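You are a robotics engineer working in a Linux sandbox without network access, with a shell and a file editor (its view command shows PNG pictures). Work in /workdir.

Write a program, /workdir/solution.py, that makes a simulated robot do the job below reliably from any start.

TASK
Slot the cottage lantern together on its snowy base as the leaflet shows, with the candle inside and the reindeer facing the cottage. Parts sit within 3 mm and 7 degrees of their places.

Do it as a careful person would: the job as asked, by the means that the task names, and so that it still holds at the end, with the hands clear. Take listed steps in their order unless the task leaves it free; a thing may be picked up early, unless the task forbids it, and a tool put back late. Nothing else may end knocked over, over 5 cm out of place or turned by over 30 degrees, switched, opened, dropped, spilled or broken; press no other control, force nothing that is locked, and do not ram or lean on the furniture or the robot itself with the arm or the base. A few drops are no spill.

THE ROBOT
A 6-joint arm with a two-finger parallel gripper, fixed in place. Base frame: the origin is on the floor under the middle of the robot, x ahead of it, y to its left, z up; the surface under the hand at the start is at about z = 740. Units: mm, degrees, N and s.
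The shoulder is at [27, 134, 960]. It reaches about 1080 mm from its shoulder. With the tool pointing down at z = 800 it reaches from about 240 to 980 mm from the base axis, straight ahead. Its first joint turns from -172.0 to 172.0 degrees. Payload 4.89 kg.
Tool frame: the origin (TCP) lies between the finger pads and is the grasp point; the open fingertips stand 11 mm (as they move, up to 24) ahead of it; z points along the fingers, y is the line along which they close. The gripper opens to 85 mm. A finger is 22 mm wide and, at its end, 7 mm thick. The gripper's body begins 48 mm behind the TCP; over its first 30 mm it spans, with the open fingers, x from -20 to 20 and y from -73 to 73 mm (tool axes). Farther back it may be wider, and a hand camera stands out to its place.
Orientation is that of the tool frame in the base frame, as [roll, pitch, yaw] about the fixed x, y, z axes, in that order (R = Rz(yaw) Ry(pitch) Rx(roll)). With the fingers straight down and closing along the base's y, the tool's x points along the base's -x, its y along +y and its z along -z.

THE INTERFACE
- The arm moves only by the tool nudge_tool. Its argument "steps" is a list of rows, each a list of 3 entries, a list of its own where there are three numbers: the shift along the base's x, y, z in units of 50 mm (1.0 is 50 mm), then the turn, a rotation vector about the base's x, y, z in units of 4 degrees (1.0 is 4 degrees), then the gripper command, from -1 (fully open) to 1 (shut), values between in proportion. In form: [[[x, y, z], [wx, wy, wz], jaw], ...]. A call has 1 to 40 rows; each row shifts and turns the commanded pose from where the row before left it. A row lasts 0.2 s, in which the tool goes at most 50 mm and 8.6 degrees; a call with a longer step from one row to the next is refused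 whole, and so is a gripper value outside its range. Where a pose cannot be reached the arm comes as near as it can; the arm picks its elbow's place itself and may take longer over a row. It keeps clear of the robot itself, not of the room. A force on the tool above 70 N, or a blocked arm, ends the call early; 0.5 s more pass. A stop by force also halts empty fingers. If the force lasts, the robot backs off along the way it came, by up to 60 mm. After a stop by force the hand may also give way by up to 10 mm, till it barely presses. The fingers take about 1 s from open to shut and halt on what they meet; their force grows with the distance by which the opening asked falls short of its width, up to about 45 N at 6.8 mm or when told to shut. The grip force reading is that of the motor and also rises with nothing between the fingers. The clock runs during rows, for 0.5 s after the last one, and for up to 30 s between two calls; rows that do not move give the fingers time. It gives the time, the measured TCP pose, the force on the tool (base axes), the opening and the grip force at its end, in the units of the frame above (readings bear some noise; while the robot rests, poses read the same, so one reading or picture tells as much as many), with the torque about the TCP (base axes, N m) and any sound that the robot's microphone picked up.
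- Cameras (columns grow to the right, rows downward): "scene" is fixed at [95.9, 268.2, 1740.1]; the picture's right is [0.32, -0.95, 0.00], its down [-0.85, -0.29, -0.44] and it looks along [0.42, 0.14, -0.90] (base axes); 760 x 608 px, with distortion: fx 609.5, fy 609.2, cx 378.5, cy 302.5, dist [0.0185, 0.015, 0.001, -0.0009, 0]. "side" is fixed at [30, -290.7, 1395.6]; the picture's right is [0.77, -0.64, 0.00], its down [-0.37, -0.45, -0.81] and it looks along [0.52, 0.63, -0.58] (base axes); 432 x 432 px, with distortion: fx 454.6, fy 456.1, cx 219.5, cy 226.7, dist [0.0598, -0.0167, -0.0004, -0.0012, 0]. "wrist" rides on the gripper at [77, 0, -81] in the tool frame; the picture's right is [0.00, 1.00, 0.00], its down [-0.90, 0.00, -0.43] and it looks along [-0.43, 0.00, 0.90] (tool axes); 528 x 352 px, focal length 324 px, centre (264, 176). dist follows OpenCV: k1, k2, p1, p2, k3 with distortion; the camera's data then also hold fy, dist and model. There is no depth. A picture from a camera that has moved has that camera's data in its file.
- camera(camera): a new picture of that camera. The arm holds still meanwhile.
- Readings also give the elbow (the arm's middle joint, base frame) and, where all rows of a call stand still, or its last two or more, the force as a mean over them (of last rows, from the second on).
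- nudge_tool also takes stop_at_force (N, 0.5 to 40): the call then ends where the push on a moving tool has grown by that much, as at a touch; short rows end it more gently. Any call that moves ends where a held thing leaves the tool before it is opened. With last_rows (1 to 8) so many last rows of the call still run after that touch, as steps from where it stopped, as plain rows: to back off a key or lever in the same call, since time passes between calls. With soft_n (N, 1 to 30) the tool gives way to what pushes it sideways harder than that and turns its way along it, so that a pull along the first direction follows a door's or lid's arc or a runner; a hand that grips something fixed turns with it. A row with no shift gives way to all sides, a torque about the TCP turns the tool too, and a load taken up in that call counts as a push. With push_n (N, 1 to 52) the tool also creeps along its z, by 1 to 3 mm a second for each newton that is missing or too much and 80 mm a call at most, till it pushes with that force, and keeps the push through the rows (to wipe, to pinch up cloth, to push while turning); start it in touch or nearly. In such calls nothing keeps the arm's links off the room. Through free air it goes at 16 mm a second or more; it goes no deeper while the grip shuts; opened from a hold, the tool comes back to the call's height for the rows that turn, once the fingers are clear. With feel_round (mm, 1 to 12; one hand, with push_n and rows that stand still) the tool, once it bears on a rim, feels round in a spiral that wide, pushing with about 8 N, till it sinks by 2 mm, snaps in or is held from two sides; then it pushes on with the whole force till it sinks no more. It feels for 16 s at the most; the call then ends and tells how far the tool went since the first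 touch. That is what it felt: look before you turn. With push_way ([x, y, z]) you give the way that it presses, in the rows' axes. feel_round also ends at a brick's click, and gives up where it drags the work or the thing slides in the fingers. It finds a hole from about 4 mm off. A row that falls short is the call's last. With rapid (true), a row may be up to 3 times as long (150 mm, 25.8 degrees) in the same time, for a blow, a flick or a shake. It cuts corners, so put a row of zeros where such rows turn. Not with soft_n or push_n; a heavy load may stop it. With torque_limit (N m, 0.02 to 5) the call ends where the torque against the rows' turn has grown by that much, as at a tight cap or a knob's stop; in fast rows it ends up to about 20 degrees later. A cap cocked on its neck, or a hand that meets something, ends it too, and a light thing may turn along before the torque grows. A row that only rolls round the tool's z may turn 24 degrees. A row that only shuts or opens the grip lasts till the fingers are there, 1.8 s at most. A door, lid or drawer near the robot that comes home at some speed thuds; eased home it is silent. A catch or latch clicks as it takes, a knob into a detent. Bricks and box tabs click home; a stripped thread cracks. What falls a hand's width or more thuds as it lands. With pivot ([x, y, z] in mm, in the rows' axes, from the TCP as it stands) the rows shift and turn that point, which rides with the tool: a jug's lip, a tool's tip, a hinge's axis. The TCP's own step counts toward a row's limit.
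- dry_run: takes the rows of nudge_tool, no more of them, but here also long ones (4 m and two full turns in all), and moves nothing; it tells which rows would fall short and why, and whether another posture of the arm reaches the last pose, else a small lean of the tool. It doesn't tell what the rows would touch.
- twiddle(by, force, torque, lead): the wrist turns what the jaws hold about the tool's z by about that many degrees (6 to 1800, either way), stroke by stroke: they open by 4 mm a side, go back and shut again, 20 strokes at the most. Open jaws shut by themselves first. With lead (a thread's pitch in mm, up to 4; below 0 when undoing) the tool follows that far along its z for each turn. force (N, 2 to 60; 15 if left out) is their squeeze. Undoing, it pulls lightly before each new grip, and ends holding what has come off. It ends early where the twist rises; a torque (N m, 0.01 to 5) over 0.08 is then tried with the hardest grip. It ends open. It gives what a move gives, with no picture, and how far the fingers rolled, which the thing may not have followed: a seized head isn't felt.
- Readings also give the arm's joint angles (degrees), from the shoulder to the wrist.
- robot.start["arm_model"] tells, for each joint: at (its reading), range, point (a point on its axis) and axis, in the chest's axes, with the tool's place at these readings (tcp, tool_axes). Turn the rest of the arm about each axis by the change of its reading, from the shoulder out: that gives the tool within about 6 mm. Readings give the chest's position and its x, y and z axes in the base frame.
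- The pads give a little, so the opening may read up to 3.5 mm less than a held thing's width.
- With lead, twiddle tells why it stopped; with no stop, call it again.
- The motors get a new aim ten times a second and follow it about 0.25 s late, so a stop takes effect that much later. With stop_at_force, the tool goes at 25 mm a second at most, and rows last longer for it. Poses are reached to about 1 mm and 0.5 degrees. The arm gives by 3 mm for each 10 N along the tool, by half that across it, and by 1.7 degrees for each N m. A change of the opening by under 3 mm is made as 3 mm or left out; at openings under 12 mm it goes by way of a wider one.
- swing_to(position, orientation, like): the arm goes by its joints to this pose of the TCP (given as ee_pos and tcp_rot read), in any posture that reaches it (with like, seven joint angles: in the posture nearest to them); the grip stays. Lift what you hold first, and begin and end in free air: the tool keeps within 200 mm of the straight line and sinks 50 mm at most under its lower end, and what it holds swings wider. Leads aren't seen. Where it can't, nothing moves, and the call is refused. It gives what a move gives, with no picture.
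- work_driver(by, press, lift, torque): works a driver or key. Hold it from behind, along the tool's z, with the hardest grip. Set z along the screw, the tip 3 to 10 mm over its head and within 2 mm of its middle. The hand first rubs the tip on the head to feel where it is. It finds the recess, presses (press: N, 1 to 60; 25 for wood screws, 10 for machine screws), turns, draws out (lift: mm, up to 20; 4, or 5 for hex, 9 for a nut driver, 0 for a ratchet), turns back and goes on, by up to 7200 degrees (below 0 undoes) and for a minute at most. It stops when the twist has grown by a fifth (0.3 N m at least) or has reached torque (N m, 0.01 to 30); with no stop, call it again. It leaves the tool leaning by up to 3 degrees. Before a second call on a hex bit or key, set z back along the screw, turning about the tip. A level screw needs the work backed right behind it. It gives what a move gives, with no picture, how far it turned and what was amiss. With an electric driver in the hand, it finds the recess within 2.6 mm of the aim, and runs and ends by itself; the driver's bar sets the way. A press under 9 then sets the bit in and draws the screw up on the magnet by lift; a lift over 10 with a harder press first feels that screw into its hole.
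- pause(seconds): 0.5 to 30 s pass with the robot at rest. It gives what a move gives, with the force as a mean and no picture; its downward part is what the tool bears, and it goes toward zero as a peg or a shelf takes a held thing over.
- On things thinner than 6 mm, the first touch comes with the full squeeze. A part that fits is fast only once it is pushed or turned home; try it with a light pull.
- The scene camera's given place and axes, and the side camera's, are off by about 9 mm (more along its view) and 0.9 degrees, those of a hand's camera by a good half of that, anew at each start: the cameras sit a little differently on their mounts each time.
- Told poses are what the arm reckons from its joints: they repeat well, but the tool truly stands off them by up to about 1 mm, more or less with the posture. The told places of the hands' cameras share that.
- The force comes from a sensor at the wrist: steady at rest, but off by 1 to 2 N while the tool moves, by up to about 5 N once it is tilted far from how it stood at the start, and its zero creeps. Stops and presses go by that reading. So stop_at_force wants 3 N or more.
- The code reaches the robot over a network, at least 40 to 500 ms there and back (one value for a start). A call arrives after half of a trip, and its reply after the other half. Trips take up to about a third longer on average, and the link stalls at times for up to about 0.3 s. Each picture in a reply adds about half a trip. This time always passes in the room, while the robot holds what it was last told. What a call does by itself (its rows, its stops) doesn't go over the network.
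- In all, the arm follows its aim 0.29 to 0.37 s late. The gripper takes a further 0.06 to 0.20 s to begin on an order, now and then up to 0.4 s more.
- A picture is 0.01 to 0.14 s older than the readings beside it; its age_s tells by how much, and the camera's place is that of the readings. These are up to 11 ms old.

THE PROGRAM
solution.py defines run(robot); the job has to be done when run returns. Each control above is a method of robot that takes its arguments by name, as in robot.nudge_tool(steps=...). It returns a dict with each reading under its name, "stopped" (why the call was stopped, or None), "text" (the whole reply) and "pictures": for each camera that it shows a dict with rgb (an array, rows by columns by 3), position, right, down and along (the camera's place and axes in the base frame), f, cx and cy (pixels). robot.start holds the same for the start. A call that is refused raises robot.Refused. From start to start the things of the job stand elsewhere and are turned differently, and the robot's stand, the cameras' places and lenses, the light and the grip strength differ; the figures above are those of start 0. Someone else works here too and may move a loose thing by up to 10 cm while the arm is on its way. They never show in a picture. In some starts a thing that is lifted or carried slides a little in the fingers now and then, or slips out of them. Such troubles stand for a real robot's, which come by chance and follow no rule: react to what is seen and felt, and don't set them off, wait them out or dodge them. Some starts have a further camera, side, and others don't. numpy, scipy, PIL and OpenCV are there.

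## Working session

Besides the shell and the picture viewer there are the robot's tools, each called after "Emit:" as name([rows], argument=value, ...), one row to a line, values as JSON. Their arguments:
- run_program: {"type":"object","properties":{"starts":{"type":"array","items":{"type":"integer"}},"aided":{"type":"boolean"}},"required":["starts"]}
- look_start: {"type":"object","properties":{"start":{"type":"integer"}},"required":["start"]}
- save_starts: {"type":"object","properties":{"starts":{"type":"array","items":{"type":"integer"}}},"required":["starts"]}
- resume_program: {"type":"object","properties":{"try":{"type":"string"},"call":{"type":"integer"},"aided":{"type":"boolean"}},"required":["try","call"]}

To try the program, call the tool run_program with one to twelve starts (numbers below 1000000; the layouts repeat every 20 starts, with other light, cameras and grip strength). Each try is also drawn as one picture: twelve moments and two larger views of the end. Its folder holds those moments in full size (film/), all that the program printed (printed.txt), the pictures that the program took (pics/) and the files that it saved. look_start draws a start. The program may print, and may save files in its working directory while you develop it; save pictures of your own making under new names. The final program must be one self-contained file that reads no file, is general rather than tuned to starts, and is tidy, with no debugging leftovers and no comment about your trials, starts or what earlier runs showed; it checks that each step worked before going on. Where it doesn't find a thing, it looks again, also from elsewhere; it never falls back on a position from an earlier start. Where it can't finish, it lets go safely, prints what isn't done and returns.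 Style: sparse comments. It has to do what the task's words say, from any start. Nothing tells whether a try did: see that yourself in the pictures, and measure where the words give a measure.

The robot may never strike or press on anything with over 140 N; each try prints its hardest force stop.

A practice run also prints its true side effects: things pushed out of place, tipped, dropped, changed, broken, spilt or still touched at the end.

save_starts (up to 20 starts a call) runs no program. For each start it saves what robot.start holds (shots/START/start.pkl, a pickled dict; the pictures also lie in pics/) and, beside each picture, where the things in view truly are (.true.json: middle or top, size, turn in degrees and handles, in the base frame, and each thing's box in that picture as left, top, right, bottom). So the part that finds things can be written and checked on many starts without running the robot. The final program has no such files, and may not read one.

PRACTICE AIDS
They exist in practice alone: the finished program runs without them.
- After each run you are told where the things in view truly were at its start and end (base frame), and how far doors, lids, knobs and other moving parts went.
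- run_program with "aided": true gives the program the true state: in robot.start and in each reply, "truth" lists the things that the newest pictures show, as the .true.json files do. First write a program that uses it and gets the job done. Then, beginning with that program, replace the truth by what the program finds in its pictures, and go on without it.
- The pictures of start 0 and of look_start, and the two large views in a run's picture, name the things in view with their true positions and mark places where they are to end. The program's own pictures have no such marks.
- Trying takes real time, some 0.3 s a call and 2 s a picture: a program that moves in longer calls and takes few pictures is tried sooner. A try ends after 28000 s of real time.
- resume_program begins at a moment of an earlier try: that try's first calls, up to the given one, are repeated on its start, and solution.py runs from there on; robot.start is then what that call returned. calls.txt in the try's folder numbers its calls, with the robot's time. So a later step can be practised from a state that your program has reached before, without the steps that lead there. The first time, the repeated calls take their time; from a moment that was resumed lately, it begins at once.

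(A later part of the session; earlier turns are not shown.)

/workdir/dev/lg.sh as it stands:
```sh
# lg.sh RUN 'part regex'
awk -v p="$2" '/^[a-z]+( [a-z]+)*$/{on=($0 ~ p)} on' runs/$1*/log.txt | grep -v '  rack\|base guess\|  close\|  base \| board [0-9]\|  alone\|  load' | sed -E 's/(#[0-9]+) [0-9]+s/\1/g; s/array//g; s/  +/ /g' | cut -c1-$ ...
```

```bash
cd /workdir; for s in 2 6 7 10 14 17; do echo == $s; grep -E 'TROUBLE|INJECT|FAILED|nudge' runs/018_start$s/log.txt | grep -v slipped | sed -E 's/INJECT ([a-z ]*) [0-9 ]*/+\1/; s/TROUBLE [a-z]* ?(gable|wall|roof|fir half|fence)? / /; s/ +nudge.*/ nudge/' | tr '\n' ';'; echo; done; bash dev/lg.sh 018_start2 'right wall' 150 | head -48
```

```text
== 2
+candle;+door gable;+window gable;+left wall;+right wall;FAILED right wall;+dormer roof;+chimney roof; nudge; nudge; nudge; nudge; nudge; nudge; nudge;FAILED chimney roof;+tabbed fir half;+pointed fir half;+reindeer;+left fence;+right fence;
== 6
+candle;+window gable;+left wall;+right wall;FAILED right wall;+dormer roof;+chimney roof;+tabbed fir half;+pointed fir half; it isn't where it was; it isn't where it was; it isn't where it was; it isn't where it was;FAILED pointed fir half;+reindeer;+right fence;
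== 7
 nudge; nudge; nudge; nudge; nudge; nudge; nudge; nudge; nudge;FAILED candle;+door gable;+window gable;+left wall;+dormer roof;+chimney roof;+tabbed fir half;+reindeer;+right fence;
== 10
+door gable;+dormer roof; nudge; nudge; nudge; nudge; nudge;FAILED dormer roof; it isn't where it was;+chimney roof;+pointed fir half; it isn't where it was; it isn't where it was;+reindeer;+right fence; nudge; nudge; nudge;
== 14
+right wall;+dormer roof;+chimney roof;+tabbed fir half; the fingers didn't get hold of it;+pointed fir half;+reindeer;+right fence;
== 17
+candle; it wasn't found; it wasn't found; it wasn't found; it wasn't found;FAILED candle;+door gable;+left wall;FAILED left wall;+dormer roof;+pointed fir half;FAILED pointed fir half;+left fence; neither a grip nor a push reaches it; neither a grip nor a push reaches it;FAILED left fence;
right wall
#62 sight 0.9 363 [-0.3 -0.1 0.1 -0. 0.1 0.2]
 near [ 0.1 0.1 0.4 0.5 0.1 -0. ] tilt 0 grip 4 False [ 0. 0. 54.4]
 grip 4.0 force [-0.1 0.6 0.9] err [-0.6 -0.7 -0.6 -0.1 0.1 -0.2]
 out [-0.1 -0. 16. ]
INJECT right wall 27 42
TROUBLE right wall it slipped out of the fingers
#64 #65 #66 spot [642. 450. 747.9] right wall 0.91/1191
 found right wall [640.2 483. 742.3 88.6 19.3 19. ] 90 ('err', ([-0.7, -0.6, 0.2]), 90)
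#67 sight 0.91 468 [-0.5 0.9 0.2 0.2 0.2 -0.3]
 near [ 0.2 -0.3 -0.1 -0.1 -0.1 0.2] tilt 25 grip 58.6 True [-8. 21. 29.3]
 pinch False [ 0.8 -0.1 1.5] [-1. 0.2 -1.6] [ 0. 0. -2.2]
 grip 58.8 force [ 1.2 -0.7 3.5] err [ 1.7 0.4 0.7 0.1 -0. 0. ]
 out [ 0. -0.1 16. ]
 rest 4 True False
 rest 8 True (([587.7, 546.8, 785.9, -76.9, 64. , 77. ]), 65)
 seat (0, 0) [-20.6 0.2 -0.2 -0.1 0.1 0.2] -> [-11.6 0.6 -0.5 0.3 -0.1 -0.2] F [ 1.3 -1.8 1.4] True
 seat (0, 4) [-28.4 4.1 -0.5 -0. -0.1 0.1] -> [-11.7 4.4 0.1 -0. -0.1 -0. ] F [ 1.5 -0.7 2.3] True
 seat (0, 0) [-28.2 -0.5 -0.1 -0.1 0.1 -0.3] -> [-1.8 -0.2 0. -0. -0.2 -0.6] F [ 0.6 -1.1 1.6] False
#74 sight 0.95 382 [ 0.1 1.4 -0.7 -0. -0.2 0.4]
 near [-1. 0.9 0.6 -0.1 -0.1 0.2] tilt 0 grip 4 False [22.4 0. 29.3]
 grip 4.0 force [1.7 0. 0.6] err [ 0.4 0.1 -1.7 -0.3 0.1 0.2]
 out [ 0.2 0. 16. ]
#76 rest 4 True False
 rest 8 True (([587.9, 546.9, 785.9, -61.4, -73.9, -61.5]), 0)
 seat (0, 0) [21.1 0.1 -0. -0.2 0.3 -0.1] -> [-1.2 0.1 0.3 -0.3 0.2 -0.1] F [-1. 0.3 5. ] False
#79 sight 0.92 389 [ 0. 1.6 -0.3 -0.1 -0.1 4.8]
 near [-0.5 0.9 0.4 0.2 0.2 -0.6] tilt 5 grip 4 False [22.4 0. 29.3]
 grip 4.0 force [1. 0.7 1.5] err [ 0.2 0.6 -1.1 0. -0.1 -0.1]
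 out [ 1.2 0.2 16. ]
#81 rest 4 True False
 rest 8 True (([587.1, 546.5, 785.8, -61.5, -73.9, -61.5]), 0)
 seat (0, 0) [21.3 0.3 0.2 -0.3 0.3 -0.1] -> [-0.6 0.3 -0.1 -0.3 0.3 -0.1] F [-0.5 -0.4 8.6] False
#84 sight 0.92 382 [ 0. -0.3 -0.8 -0.3 0.1 1.6]
 near [-0.7 0.8 0.5 0.1 0. -0.2] tilt 2 grip 4 False [22.4 0. 29.3]
 grip 4.0 force [0.9 0.5 1.6] err [ 0.7 0.2 -0.1 -0. 0. -0. ]
 out [ 0.4 0.1 16. ]
#86 rest 4 True False
 rest 8 True (([586.9, 546.4, 785.8, -61.5, -73.9, -61.5]), 0)
 seat (0, 0) [21.2 0.3 -0.7 -0.1 0.2 0.1] -> [-0.8 0.4 -0.7 -0.1 0.2 0. ] F [-1.2 -0.3 8.8] False
#89 sight 0.94 386 [ 0.2 -0.3 -0.7 -0.2 0.1 1.4]
 near [-0.9 1.1 0.6 0.2 0.2 -0.4] tilt 1 grip 4 False [22.4 0. 29.3]
 grip 4.0 force [0.1 0.3 1.9] err [-0.1 -0.1 -0.7 -0.2 -0. 0.2]
 out [ 0.3 0.1 16. ]
#91 rest 4 True False
 rest 8 True (([586.7, 546.4, 785.8, -61.5, -73.8, -61.6]), 0)
 seat (0, 0) [20.7 -0.1 0.2 -0.3 -0. -0.1] -> [-0.6 0.2 -0.2 -0.3 0.3 -0.1] F [-1.2 -1.6 8.7] False
#94 sight 0.92 391 [ 0.2 0.8 -0.7 -0.5 -0.1 3.7]
```

```bash
cd /workdir; ls dev runs | head -80; wc -l dev/*.py; cat dev/core.py
```

```text
dev:
an1.py
an2.py
an3.py
an4.py
an5.py
build.sh
c1.py
c2.py
core.py
cover.py
dbg.py
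e1.py
e2.py
e3.py
e4.py
e5.py
e6.py
env.py
f0.py
f1.py
f2.py
f3.py
f4.py
finding.py
grid.py
inject.py
job.py
lg.sh
lib0.py
mount0.pkl
parts.py
r1.py
resume.py
roofs0.pkl
s1.py
scene.py
shapes.py
show.py
slides.py
t1.py
t2.py
t3.py
t4.py
t5.py
t6.py
t7.py
t8.py
t9.py
truthful.py
vision.py
x1.py
x2.py
x3.py

runs:
002_start1
003_start0
004_start0
005_start0
006_start0
006_start1
007_start0
008_start21
008_start22
008_start23
008_start24
008_start27
008_start29
008_start30
008_start32
009_start4
009_start5
009_start6
010_start5
011_start1
011_start4
011_start5
011_start6
012_start1
    15 dev/an1.py
    53 dev/an2.py
    39 dev/an3.py
    20 dev/an4.py
    11 dev/an5.py
    39 dev/c1.py
    17 dev/c2.py
   224 dev/core.py
    41 dev/cover.py
    21 dev/dbg.py
    16 dev/e1.py
    39 dev/e2.py
    21 dev/e3.py
    12 dev/e4.py
    28 dev/e5.py
    25 dev/e6.py
    16 dev/env.py
    13 dev/f0.py
    16 dev/f1.py
    18 dev/f2.py
    16 dev/f3.py
    31 dev/f4.py
   162 dev/finding.py
    14 dev/grid.py
    31 dev/inject.py
   522 dev/job.py
    40 dev/lib0.py
   150 dev/parts.py
    12 dev/r1.py
    28 dev/resume.py
    45 dev/s1.py
   194 dev/scene.py
   241 dev/shapes.py
    21 dev/show.py
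    14 dev/slides.py
    24 dev/t1.py
     7 dev/t2.py
     8 dev/t3.py
    12 dev/t4.py
     6 dev/t5.py
    16 dev/t6.py
    11 dev/t7.py
     9 dev/t8.py
     9 dev/t9.py
    19 dev/truthful.py
   176 dev/vision.py
    25 dev/x1.py
    45 dev/x2.py
    58 dev/x3.py
  2630 total
import contextlib
import copy
import functools
import itertools

import numpy as np
import cv2
from scipy import ndimage, optimize
from scipy.spatial.transform import Rotation

EX, EY, EZ = np.eye(3)
DOWN = np.diag([-1.0, 1.0, -1.0])


# ---------------------------------------------------------------- geometry

def unit(v):
    v = np.asarray(v, float)
    return v / np.linalg.norm(v, axis=-1, keepdims=True)


def rot(w):
    """Rotation matrix of a rotation vector in degrees."""
    return cv2.Rodrigues(np.radians(np.asarray(w, float)))[0]


def rotvec(R):
    return np.degrees(Rotation.from_matrix(R[:3, :3]).as_rotvec())


def pose(p=(0, 0, 0), R=np.eye(3)):
    T = np.eye(4)
    T[:3, :3], T[:3, 3] = R, p
    return T


def inv(T):
    return pose(-T[:3, :3].T @ T[:3, 3], T[:3, :3].T)


def apply(T, P):
    return np.asarray(P, float) @ T[:3, :3].T + T[:3, 3]


def shifted(T, d):
    return pose(T[:3, 3] + d, T[:3, :3])


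def twist(x):
    return pose(x[:3], rot(x[3:6]))


def offset_of(T):
    return np.r_[T[:3, 3], rotvec(T)]


def heading(a):
    return np.array([np.cos(np.radians(a)), np.sin(np.radians(a)), 0.0])


def bearing(p):
    return np.degrees(np.arctan2(p[1], p[0]))


def yaw_of(T):
    return bearing(T[:3, 0])


def tilt_of(T):
    return np.degrees(np.arccos(min(abs(T[2, 2]), 1)))


def wrap(a):
    return (a + 180.0) % 360.0 - 180.0


def swing_of(z, start=-EZ):
    """Shortest rotation vector from start to the direction z."""
    axis = np.cross(start, z)
    s = np.linalg.norm(axis)
    return axis / max(s, 1e-9) * np.degrees(np.arctan2(s, start @ z))


# ---------------------------------------------------------------- the arm

class Kinematics:
    def __init__(self, start):
        m = start["arm_model"]
        self.joints = [i for i, a in enumerate(m["axis"]) if np.linalg.norm(a) > 0.5]
        chest = pose(start["chest position"], np.array(start["chest axes"], float).T)
        self.zero = np.array(m["at"], float)[self.joints]
        self.range = np.array(m["range"], float)[self.joints]
        self.points = apply(chest, np.array(m["point"], float)[self.joints])
        self.axes = unit(np.array(m["axis"], float)[self.joints]) @ chest[:3, :3].T
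        self.tool = chest @ pose(m["tcp"], np.array(m["tool_axes"], float).T)

    def forward(self, q):
        T, points, axes = np.eye(4), [], []
        for p, a, d in zip(self.points, self.axes, q - self.zero):
            points.append(apply(T, p))
            axes.append(T[:3, :3] @ a)
            R = rot(a * d)
            T = T @ pose(p - R @ p, R)
        return T @ self.tool, np.array(points), np.array(axes)

    def solve(self, goal):
        """Joint angles for a tool pose in the elbow-up posture, or None."""
        q = self.zero.copy()
        q[0] += wrap(bearing(goal[:3, 3] - self.points[0]) - bearing(self.tool[:3, 3] - self.points[0]))
        q[5] += wrap(q[0] - self.zero[0] - spin_of(goal) + spin_of(self.tool))
        for _ in range(40):
            T, points, axes = self.forward(q)
            e = np.r_[goal[:3, 3] - T[:3, 3], 4 * rotvec(goal[:3, :3] @ T[:3, :3].T)]
            if np.abs(e).max() < 0.3:
                q[5] = wrap(q[5])
                return q
            J = np.r_[np.radians(np.cross(axes, T[:3, 3] - points)).T, 4 * axes.T]
            step = np.linalg.solve(J.T @ J + 0.02 * np.eye(6), J.T @ e)
            q = q + step * min(1.0, 20.0 / np.abs(step).max())
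            q[2] = max(q[2], 3.0)
        return None

    def reaches(self, goal):
        q = self.solve(goal)
        return q is not None and q[2] > 14

    def margin(self, q):
        """Degrees by which a posture stays inside the limits and off the singular ones."""
        return min((q - self.range[:, 0]).min() - 4, (self.range[:, 1] - q).min() - 4, q[2] - 18, q[4] - 25, 155 - q[4])


def spin_of(T):
    return yaw_of(rot(-swing_of(T[:3, 2])) @ T[:3, :3] @ DOWN)


class Trouble(Exception):
    """A step didn't work."""


def nearest_on(poses, T):
    """Where the aim rests after a stop: on its path, unless the hand is far from that."""
    between = [pose(a[:3, 3] + k * (b - a)[:3, 3], b[:3, :3]) for a, b in zip(poses, poses[1:]) for k in np.arange(0, 1.1, 0.1)]
    best = min(between, key=lambda S: np.linalg.norm((S - T)[:3, 3]))
    return best if np.abs(offset_of(inv(best) @ T)).max() < 1.5 else T.copy()


class Arm:
    """least: while something is held, the opening below which it is gone."""

    def __init__(self, robot):
        self.robot = robot
        self.kin = Kinematics(robot.start)
        self.jaw, self.least = -1.0, None
        self.read(robot.start)
        self.aim = self.T.copy()

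    def read(self, reply):
        self.reply = reply
        R = Rotation.from_euler("xyz", reply["tcp_rot"], degrees=True).as_matrix()
        self.T = pose(reply["ee_pos"], R)
        self.q = np.array(reply["joint angles"], float)[self.kin.joints]
        self.force = np.array(reply["force"], float)
        self.width = float(reply["width"])
        self.stopped = reply["stopped"]
        if self.least and (self.width < self.least or "left the tool" in (self.stopped or "")):
            self.least, self.aim = None, self.T.copy()
            raise Trouble("it slipped out of the fingers")

    def path(self, start, goals, step, turn):
        """Poses along straight legs; the hand spins the way that its last joint allows."""
        poses, q = [start], self.q
        for goal in goals:
            T = poses[-1]
            spin = wrap(spin_of(goal) - spin_of(T))
            end = self.kin.solve(goal) if abs(spin) > 3 else None
            if end is not None:
                needed = (end[0] - q[0]) - (end[5] - q[5])
                spin += 360 * round((needed - spin) / 360)
                q = end
            s0, s1 = swing_of(T[:3, 2]), swing_of(goal[:3, 2])
            shift = goal[:3, 3] - T[:3, 3]
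            n = int(np.ceil(max(1, np.linalg.norm(shift) / step, (abs(spin) + np.linalg.norm(s1 - s0)) / turn)))
            poses += [pose(T[:3, 3] + k * shift, rot(s0 + k * (s1 - s0)) @ rot(EZ * (spin_of(T) + k * spin)) @ DOWN)
                      for k in np.arange(1, n + 1) / n]
        return poses

    def rows(self, poses):
        return [[((b - a)[:3, 3] / 50).tolist(), (rotvec(b @ inv(a)) / 4).tolist(), self.jaw] for a, b in zip(poses, poses[1:])]

    def meets_itself(self, *goals):
        return "robot's body" in self.robot.dry_run(steps=self.rows(self.path(self.aim, goals, 100, 25))[:40])["text"]

    def move(self, *goals, step=40.0, turn=8.0, rest=0, **options):
        """Goes through the goals; False if something stopped the arm."""
        poses = self.path(self.aim, goals, step, turn) + [goals[-1]] * rest
        rows = self.rows(poses)
        for i in range(0, len(rows), 40):
            self.read(self.robot.nudge_tool(steps=rows[i:i + 40], **options))
            if self.stopped:
                self.aim = nearest_on(poses[i:i + 41], self.T)
                return False
        self.aim = goals[-1].copy()
        return True

    def reach(self, *goals, **options):
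        """A move in free air that also takes out the drift between the aim and the hand."""
        goal = goals[-1]
        for legs in (goals, [goal], [goal]):
            if not self.move(*legs, rest=1, **options):
                return False
            shift, turn = self.T[:3, 3] - goal[:3, 3], rotvec(self.T @ inv(goal))
            if np.abs(shift).max() < 0.8 and np.abs(turn).max() < 0.45:
                return True
            self.aim = self.T.copy()
        return np.abs(shift).max() < 2.5

    def open(self, opening):
        """Sets the opening for the moves to come."""
        self.jaw = float(np.clip(1 - opening / 42.5, -1, 1))

    def grip(self, opening):
        self.open(opening)
        self.read(self.robot.nudge_tool(steps=[[[0, 0, 0], [0, 0, 0], self.jaw]]))
        return self.width
```

```bash
cd /workdir; cat dev/parts.py dev/scene.py
```

```text
# ---------------------------------------------------------------- the kit

HALF_TURN = pose(R=rot(EZ * 180))


class Thing:
    def __init__(self, name, shape):
        self.name, self.shape, self.T = name, shape, None

    @property
    def centre(self):
        return apply(self.T, self.shape.middle)


def lift_of(tool):
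    """The steepest way up that runs between the pads."""
    return unit(EZ - tool[2, 1] * tool[:3, 1])


class Grip:
    """G: the tool's pose in the part's frame. A pinch holds a plate's edges with the pads' corners."""

    def __init__(self, G, width, cost=0.0, pinch=False):
        self.G, self.width, self.cost, self.pinch = G, width, cost, pinch
        self.opening = min(width + (7 if pinch else 12), 85)

    def way(self, tool):
        """The way along which the open hand comes and goes."""
        return -tool[:3, 2] if self.pinch else lift_of(tool)


def grips(width, spots, leans=(0, 15, -15, 30, -30, 45, -45), turn=0, flipped=0, cost=0):
    """Grips that close along the part's y (turn 90: its x), with a spot (x, z) 12 mm behind the fingertips."""
    found = []
    for rank, (x, z) in enumerate(spots):
        for lean in leans:
            R = rot(EY * lean) @ DOWN
            G = pose(R=rot(EZ * turn)) @ pose((x, 0, z) - (linkage(width)[1] - 12) * R[:, 2], R)
            found += [Grip(G, width, cost + rank / 2), Grip(G @ HALF_TURN, width, cost + rank / 2 + flipped)]
    return found


def face_grips(shape):
    """Grips on a plate's faces from all round, where the pads find enough to hold."""
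    pad, found = [(x, 0, z) for x in (-8, 0, 8) for z in (0, 7, 14, 21)], []
    for lean in range(0, 360, 15):
        out = rot(EY * lean) @ EZ
        for aside in (0, 18, -18, 34, -34):
            line = shape.middle + aside * np.cross(EY, out)
            near = shape.points[np.abs((shape.points - line) @ np.cross(EY, out)) < 11]
            for inset in (32, 20, 8) if len(near) else ():
                spot = line + out * (((near - line) @ out).max() - inset)
                found += grips(4, [spot[::2]], [lean], cost=(32 - inset) / 6 + abs(aside) / 6)
    return [g for g in found if (shape.distance(inv(g.G), pad) < 0).sum() > 3]


def pinches(spans, up=EZ, frame=np.eye(4)):
    """Grips across a lying plate, at each (width, x, z); most lean toward its side that is to be up."""
    found = []
    for rank, (width, x, z) in enumerate(spans):
        for face, slant, depth in itertools.product((EY, -EY), (60, 40, 30, 0, -25, -50), (1.2, 5)):
            c, s = heading(slant)[:2]
            across, along = c * up - s * face, -c * face - s * up
            corner = np.array([x, 0, z]) - depth * face + (slant and (depth + 1) / np.tan(np.radians(2 * slant))) * up
            G = frame @ pose(corner - 11 * np.sign(slant) * across - linkage(width)[1] * along,
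                             np.array([across, np.cross(along, across), along]).T)
            found += [Grip(G @ S, width, 2 * rank + abs(slant) / 8 + 5 - depth, True) for S in (np.eye(4), HALF_TURN)]
    return found


def both_ways(spans):
    """Pinches from a plate's top to its foot, leaning to either end."""
    return [g for side in (1, -1) for g in pinches([(width, side * x, z) for width, x, z in spans], side * EX)]


class Part(Thing):
    """place: where it belongs on the base. depth: the length of its way in. snag: the lowest height at which it
    can be caught on that way. holds: the grips that it is put in with. spares: further ones to pick it up with.
    turns: those about z that leave it alike. rack: its board and its place there."""

    def __init__(self, name, shape, place, depth, snag, holds, spares=(), turns=(0, 180), rack=None):
        super().__init__(name, shape)
        self.place, self.depth, self.snag, self.rack = place, depth, snag, rack
        self.holds, self.spares = holds, holds + list(spares) + (face_grips(shape) if rack else [])
        self.turns = [pose(R=rot(EZ * a)) for a in turns]
        self.is_roof = shape in (DORMER_ROOF, CHIMNEY_ROOF)
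        self.placed = False

    def alike(self):
        """The poses that look like its own; for a lying candle, those with a level y."""
        if self.shape is not CANDLE or tilt_of(self.T) < 45:
            return [self.T @ S for S in self.turns]
        z = self.T[:3, 2]
        return [pose(self.T[:3, 3], np.array([np.cross(y, z), y, z]).T) for y in unit(np.cross([EZ, -EZ], z))]

    def attitudes(self):
        """The ways in which it can wait, the handiest first, and whether it needs a slot for that."""
        upright, on_end, on_side = [np.eye(3)], [rot(EY * 90), rot(EY * -90)], [rot(EX * 90), rot(EX * -90)]
        if self.rack:
            return [(upright, True), (on_end, True), (on_side, False), (upright + on_end, False)]
        return [(upright, False), (on_side, self.is_roof), ([rot(EX * 180)] * self.is_roof, False)]

    def slack(self):
        """How far (mm, degrees) a fit may move it."""
        if tilt_of(self.T) < 4 and not self.is_roof:
            return (5, 5, 0.5, 1, 0.5, 0.1 if self.shape is CANDLE else 5)
        return (5, 5, 5, 6, 6, 0.1 if self.shape is CANDLE else 6)


def on_base(x, y, yaw=0):
    return pose((x, y, 0), rot(EZ * yaw))


def on_gables(yaw):
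    R = rot(EZ * yaw) @ rot(EY * PITCH)
    return pose(HOUSE + RIDGE * EZ + R @ (41, 0, 4), R)


def kit(walls, garden):
    """The parts in the leaflet's order."""
    slot = {name: on_base(x, y) for name, (x, y, _) in SLOTS.items()}
    left, right = (on_base(HOUSE[0] + x, HOUSE[1], 90) for x in (-38, 38))
    candle = grips(36, [(0, 28), (2, 31), (3, 34)], (0, 15, 30, 45, 50, 55, 60))
    gable = TAB, 8.5, grips(4, [(0, 48), (0, 58), (0, 68)]), pinches([(56.4, 0, 78), (68.4, 0, 64), (40, 0, -7)])
    wall = 59, 25, grips(4, [(0, 35), (0, 42)]), both_ways([(58.6, x, 29.3) for x in (8, 22, -8, -24)])
    boughs = pinches([(46, 0, 30), (34, 0, 55), (56, 0, 3)])
    deer = pinches([(31, 0.9, 21), (40, 0, 2)]) + both_ways([(46.2, 0, 12.1)])
    fence = (TAB, 8.5, grips(47, [(0, 18), (0, 21)], (15, -15, 30, -30), 90),
             pinches([(47, 0, 20), (47, 0, 8)]) + both_ways([(40.3, 0, 9.2)]))
    sheet = [g for a in (90, -90) for g in pinches([(80, 0, 6), (80, 0, 30)], EZ, pose(-2 * EZ, rot(EX * a)))]
    dormer = grips(24, [(1, 14), (1, 16), (1, 18)], (-20, -10, -30, 0, -40), flipped=30)
    chimney = grips(18, [(-12, 18), (-15, 22)], (-20, -10, -30, 0, -40), flipped=30)
    return [
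        Part("candle", CANDLE, pose(HOUSE - 12 * EZ), 12, 8.5, candle, turns=range(0, 360, 30)),
        Part("door gable", DOOR_GABLE, slot["door"], *gable, rack=(walls, (65, 82, 0))),
        Part("window gable", WINDOW_GABLE, slot["window"], *gable, rack=(walls, (-65, 82, 0))),
        Part("left wall", WALL, left, *wall, rack=(walls, (65, 30, -12))),
        Part("right wall", WALL, right, *wall, rack=(walls, (-65, 30, -12))),
        Part("dormer roof", DORMER_ROOF, on_gables(180), 7, 4.5, dormer, sheet, turns=(0,)),
        Part("chimney roof", CHIMNEY_ROOF, on_gables(0), 7, 4.5, chimney, sheet, turns=(0,)),
        Part("tabbed fir half", TABBED_FIR, slot["fir"], TAB, 8.5, grips(4, [(0, 30), (0, 46)]), boughs,
             rack=(garden, (-88, 70, 0))),
        Part("pointed fir half", POINTED_FIR, slot["fir"] @ on_base(0, 0, 90), 76, 30,
             grips(4, [(18, 30), (20, 40), (18, 54)], (0, 15, 30, 45)), boughs, rack=(garden, (0, 70, -12))),
        Part("reindeer", REINDEER, slot["deer"], TAB, 8.5, grips(4, [(-6, 22), (-3, 32)]), deer,
             (0,), (garden, (87.5, 70, 0))),
        Part("left fence", FENCE, slot["left"], *fence, rack=(garden, (-50, 0, 0))),
        Part("right fence", FENCE, slot["right"], *fence, rack=(garden, (50, 0, 0)))]


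# ---------------------------------------------------------------- the table top

WORST = 70.0


def lean_cost(tool):
    return (tilt_of(tool) / 20) ** 2 if tool[2, 2] < -0.3 else np.inf


class Scene:
    """What stands where, and which poses of the hand are free."""

    def __init__(self, kin):
        self.kin, self.table, self.top, self.missed = kin, 740.0, None, []
        self.base, self.leaflet = Thing("base", BASE), Thing("leaflet", LEAFLET)
        self.boards = [Thing("wall board", WALL_BOARD), Thing("garden board", GARDEN_BOARD)]
        self.parts = kit(*self.boards)
        self.things = [self.base, self.leaflet] + self.boards + self.parts

    def known(self, *skip):
        return [t for t in self.things if t not in skip and t.T is not None]

    def around(self, p, skip=None, reach=260):
        """The shapes and poses of the things near a point."""
        return [(t.shape, t.T) for t in self.known(skip) if np.linalg.norm(t.centre - p) < reach]

    def tallest(self, skip):
        tops = [apply(t.T, t.shape.points)[:, 2].max() for t in self.known(skip, self.leaflet)]
        return max(tops + [self.table + 105])

    def shift(self, host, T):
        for part in self.parts:
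            if part.placed and host is self.base:
                part.T = T @ inv(host.T) @ part.T
        host.T = T

    def at_home(self, part, T):
        place = self.base.T @ part.place
        return np.linalg.norm((T - place)[:3, 3]) < 2.5 and part.shape.distance(place, apply(T, part.shape.points)).max() < 6

    def room(self, shape, T, *skip):
        """The gap between a shape and everything else, up to 30 mm."""
        P = apply(T, shape.points)
        gap = min(30.0, P[:, 2].min() - self.table)
        for thing in self.known(*skip):
            near = P[np.linalg.norm(P - thing.centre, axis=1) < thing.shape.radius + 30]
            if len(near):
                own = thing.shape.distance(thing.T, near).min()
                if own < 25:
                    own = min(own, shape.distance(T, apply(thing.T, thing.shape.points)).min())
                gap = min(gap, own - (8 if thing is self.leaflet else 0))
        return gap

    def ease(self, tool):
        """How well the arm takes a pose, roughly in degrees; below 0 it can't."""
        q = self.kin.solve(tool)
        if q is None or any((np.abs(offset_of(inv(T) @ tool)) < (45, 45, 80, 10, 10, 20)).all() for T in self.missed):
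            return -99.0
        joints = self.kin.forward(q)[1]
        ease = min(self.kin.margin(q), np.linalg.norm(joints[3:, :2], axis=1).min() / 14 - 12)
        if self.leaflet.T is not None:
            links = divided(joints[2:], 5)[:11]
            gaps = [t.shape.distance(t.T, links).min() - 15 * (t is self.leaflet) for t in self.known()]
            ease = min(ease, min(gaps + [links[:, 2].min() - self.table]) / 2 - 31)
            low, high = self.top.outline.min(0) + 60, self.top.outline.max(0) - 60
            if (joints[4:, :2] > high).any() or (joints[4:, 1] < low[1]).any():
                ease = min(ease, 2)  # there may be walls beyond the table
        return ease

    def gap(self, part, T):
        """How far a part at this pose would float, or be sunk into something."""
        P = apply(T, part.shape.points)
        shared = max((t.shape.distance(t.T, P) < 1).mean() for t in self.known(part, self.base, *self.boards))
        return -30.0 if shared > 0.4 else self.room(part.shape, T, part, self.leaflet)

    def shows(self, part, eye):
        """How much of a part's edges can be told apart from this place."""
        P = apply(part.T, part.shape.shown(apply(inv(part.T), eye))[:, :3])
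        rays = unit(P[unhidden(eye, P, self.around(part.centre, part))] - eye)
        return len(np.unique(np.round(rays * 80), axis=0))

    def strain(self, T, grip, part):
        """How awkward it is for the arm and the hand to come down on a part at this pose, or to leave it."""
        tool, gap = T @ grip.G, np.inf
        for i, (back, up) in enumerate(((0, 0), (0, 0), (12, 0), (30, 0), (55, 0), (55, 30), (55, 60))):
            hand = hand_shape(grip.opening if i else grip.width)
            gap = min(gap, self.room(hand, shifted(tool, back * grip.way(tool) + up * EZ), part))
            if gap < (-0.5 if grip.pinch else 0.5):
                return np.inf
        ease = min(self.ease(shifted(tool, h * EZ)) for h in (0, 70))
        return np.inf if ease < 0 else 0.6 * max(0, 4.5 - gap) ** 2 + 0.3 * max(0, 12 - ease)

    def easiest(self, poses, grip, part, bound=WORST):
        best = None
        for T in poses:
            cost = lean_cost(T @ grip.G)
            if cost < bound:
                cost += self.strain(T, grip, part)
                if cost < bound:
                    best, bound = T, cost - 0.1
        return best, bound + 0.1

    def plan(self, part, choice, places):
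        """The best way, with one of the grips, from the part's pose to one of the places: (pose, grip, place)."""
        starts, best, bound = part.alike(), None, WORST
        least = [[min(lean_cost(T @ g.G) for T in poses) for poses in (starts, places)] for g in choice]
        for grip, (a, b) in sorted(zip(choice, least), key=lambda o: o[0].cost + sum(o[1])):
            if grip.cost + a + b < bound and part.shape.distance(inv(grip.G), hand_shape(grip.width + 2).points).min() > 0.3:
                start, a = self.easiest(starts, grip, part, bound - grip.cost - b)
                if start is not None:
                    place, b = self.easiest(places, grip, part, bound - grip.cost - a)
                    if place is not None:
                        best, bound = (start, grip, place), grip.cost + a + b - 0.2
        return best

    def way_out(self, part, grip):
        """The first shift of a gripped part: upward, or aside where something overhangs it."""
        tool = part.T @ grip.G

        def merit(d):
            route = ([d / 2] if d[2] < 10 else []) + [d + h * EZ for h in range(0, 110, 15)]
            return min(min(3, self.room(part.shape, shifted(part.T, s), part), self.room(hand_shape(grip.width), shifted(tool, s), part))
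                       for s in route) - 0.02 * np.linalg.norm(d)

        up = 16 * lift_of(tool)
        return up if merit(up) > 1 else max([up] + [8 * EZ + d * heading(a) for d in (15, 40) for a in range(0, 360, 45)], key=merit)

    def stroke(self, part, length):
        """A push with the shut fingers toward where a grip has room: the hand's first pose and the direction."""
        hand, P = hand_shape(0), apply(part.T, part.shape.points)
        handy = sorted(part.spares, key=lambda g: g.cost + lean_cost(part.T @ g.G))[:40:3]

        def merit(way):
            T = shifted(part.T, length * way)
            free = min(self.room(part.shape, shifted(part.T, k * length * way + 4 * EZ), part) for k in (0.25, 0.6, 1))
            gripping = max(self.room(hand_shape(g.opening), T @ g.G, part) for g in handy)
            return 4 * min(free, 0) + min(gripping, 2) + 0.2 * self.room(part.shape, shifted(T, 30 * EZ), part)

        leans = [np.zeros(3)] + [k * heading(a) for k in (20, 40) for a in range(0, 360, 60)]
        for way in sorted(map(heading, range(0, 360, 20)), key=merit, reverse=True)[:9]:
            axes = np.array([way, np.cross(EZ, way), EZ])
            Q = (P - part.centre) @ axes.T
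            for aside, lean, yaw in itertools.product((0, 14, -14, 28, -28), leans, range(0, 360, 90)):
                band = Q[np.abs(Q[:, 1] - aside) < 7]
                if len(band):
                    R = rot(lean) @ rot(EZ * (bearing(way) + yaw)) @ DOWN
                    H = hand.points @ (axes @ R).T
                    tip = H[H[:, 2] < H[:, 2].min() + 10]
                    rear = band[band[:, 0] < band[:, 0].min() + 3]
                    at = np.array([rear[:, 0].min() - 6 - tip[:, 0].max(), aside - tip[:, 1].mean(), rear[:, 2].max() - 3.3 - tip[:, 2].min()])
                    tool = pose(part.centre + at @ axes, R)
                    route = [k * way for k in (0, length + 6, length / 2)] + [h * EZ + k * way for h in (30, 60) for k in (0, length)]
                    if (all(self.room(hand, shifted(tool, d), part) > 0.3 for d in route)
                            and min(hand.distance(shifted(tool, h * EZ), P).min() for h in (0, 20, 40)) > 2 and self.ease(tool) > 0):
                        return tool, way
        raise Trouble("neither a grip nor a push reaches it")

    def free_spots(self, part):
        """Roomy places on the fronts of the boards, or on the table between the things."""
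        things = self.known(part)
        hull = cv2.convexHull(np.float32(np.vstack([apply(t.T, t.shape.points) for t in things])[:, :2]))
        spots = [apply(board.T, (x, -60, 0)) for board in self.boards for x in (-70, 0, 70)]
        spots += [np.r_[p, self.table] for p in GRID[::12, ::12].reshape(-1, 2) if cv2.pointPolygonTest(hull, tuple(p), False) > 0]

        def merit(p):
            near = [t for t in things if t not in self.boards or p[2] < self.table + 5]
            room = min(t.shape.distance(t.T, [p + 8 * EZ, p + 40 * EZ]).min() for t in near)
            return min(room, 100) - 0.1 * abs(np.hypot(*p[:2]) - 620) - 0.04 * np.linalg.norm(p - part.centre)

        best = []
        for p in sorted(spots, key=merit, reverse=True):
            if len(best) < 5 and all(np.linalg.norm(p - q) > 60 for q in best):
                best.append(p)
        return best

    def rests(self, part):
        """For each way in which the part can wait: its poses in the free slots, or just over the free spots."""
        spots = self.free_spots(part)
        for attitudes, slotted in part.attitudes():
            poses = []
            for R in attitudes:
                P = part.shape.points @ R.T
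                foot = P[P[:, 2] < P[:, 2].min() + TAB - 0.5] if slotted else P
                low, high = foot.min(0), foot.max(0)
                if slotted:
                    sites = [board.T @ pose((x, y, -TAB)) @ S for board in self.boards for x, y, n in board.shape.slots
                             for S in (np.eye(4), HALF_TURN) if n > (high - low)[0] + 0.3]
                else:
                    sites = [pose(p + EZ, rot(EZ * yaw)) for p in spots for yaw in range(0, 360, 30)]
                poses += [T @ pose(-np.r_[(low + high)[:2] / 2, low[2]], R) for T in sites]
            lift, gap = (TAB + 6, 5) if slotted else (8, 8)
            yield [T for T in poses if self.room(part.shape, shifted(T, lift * EZ), part) > gap], slotted
```

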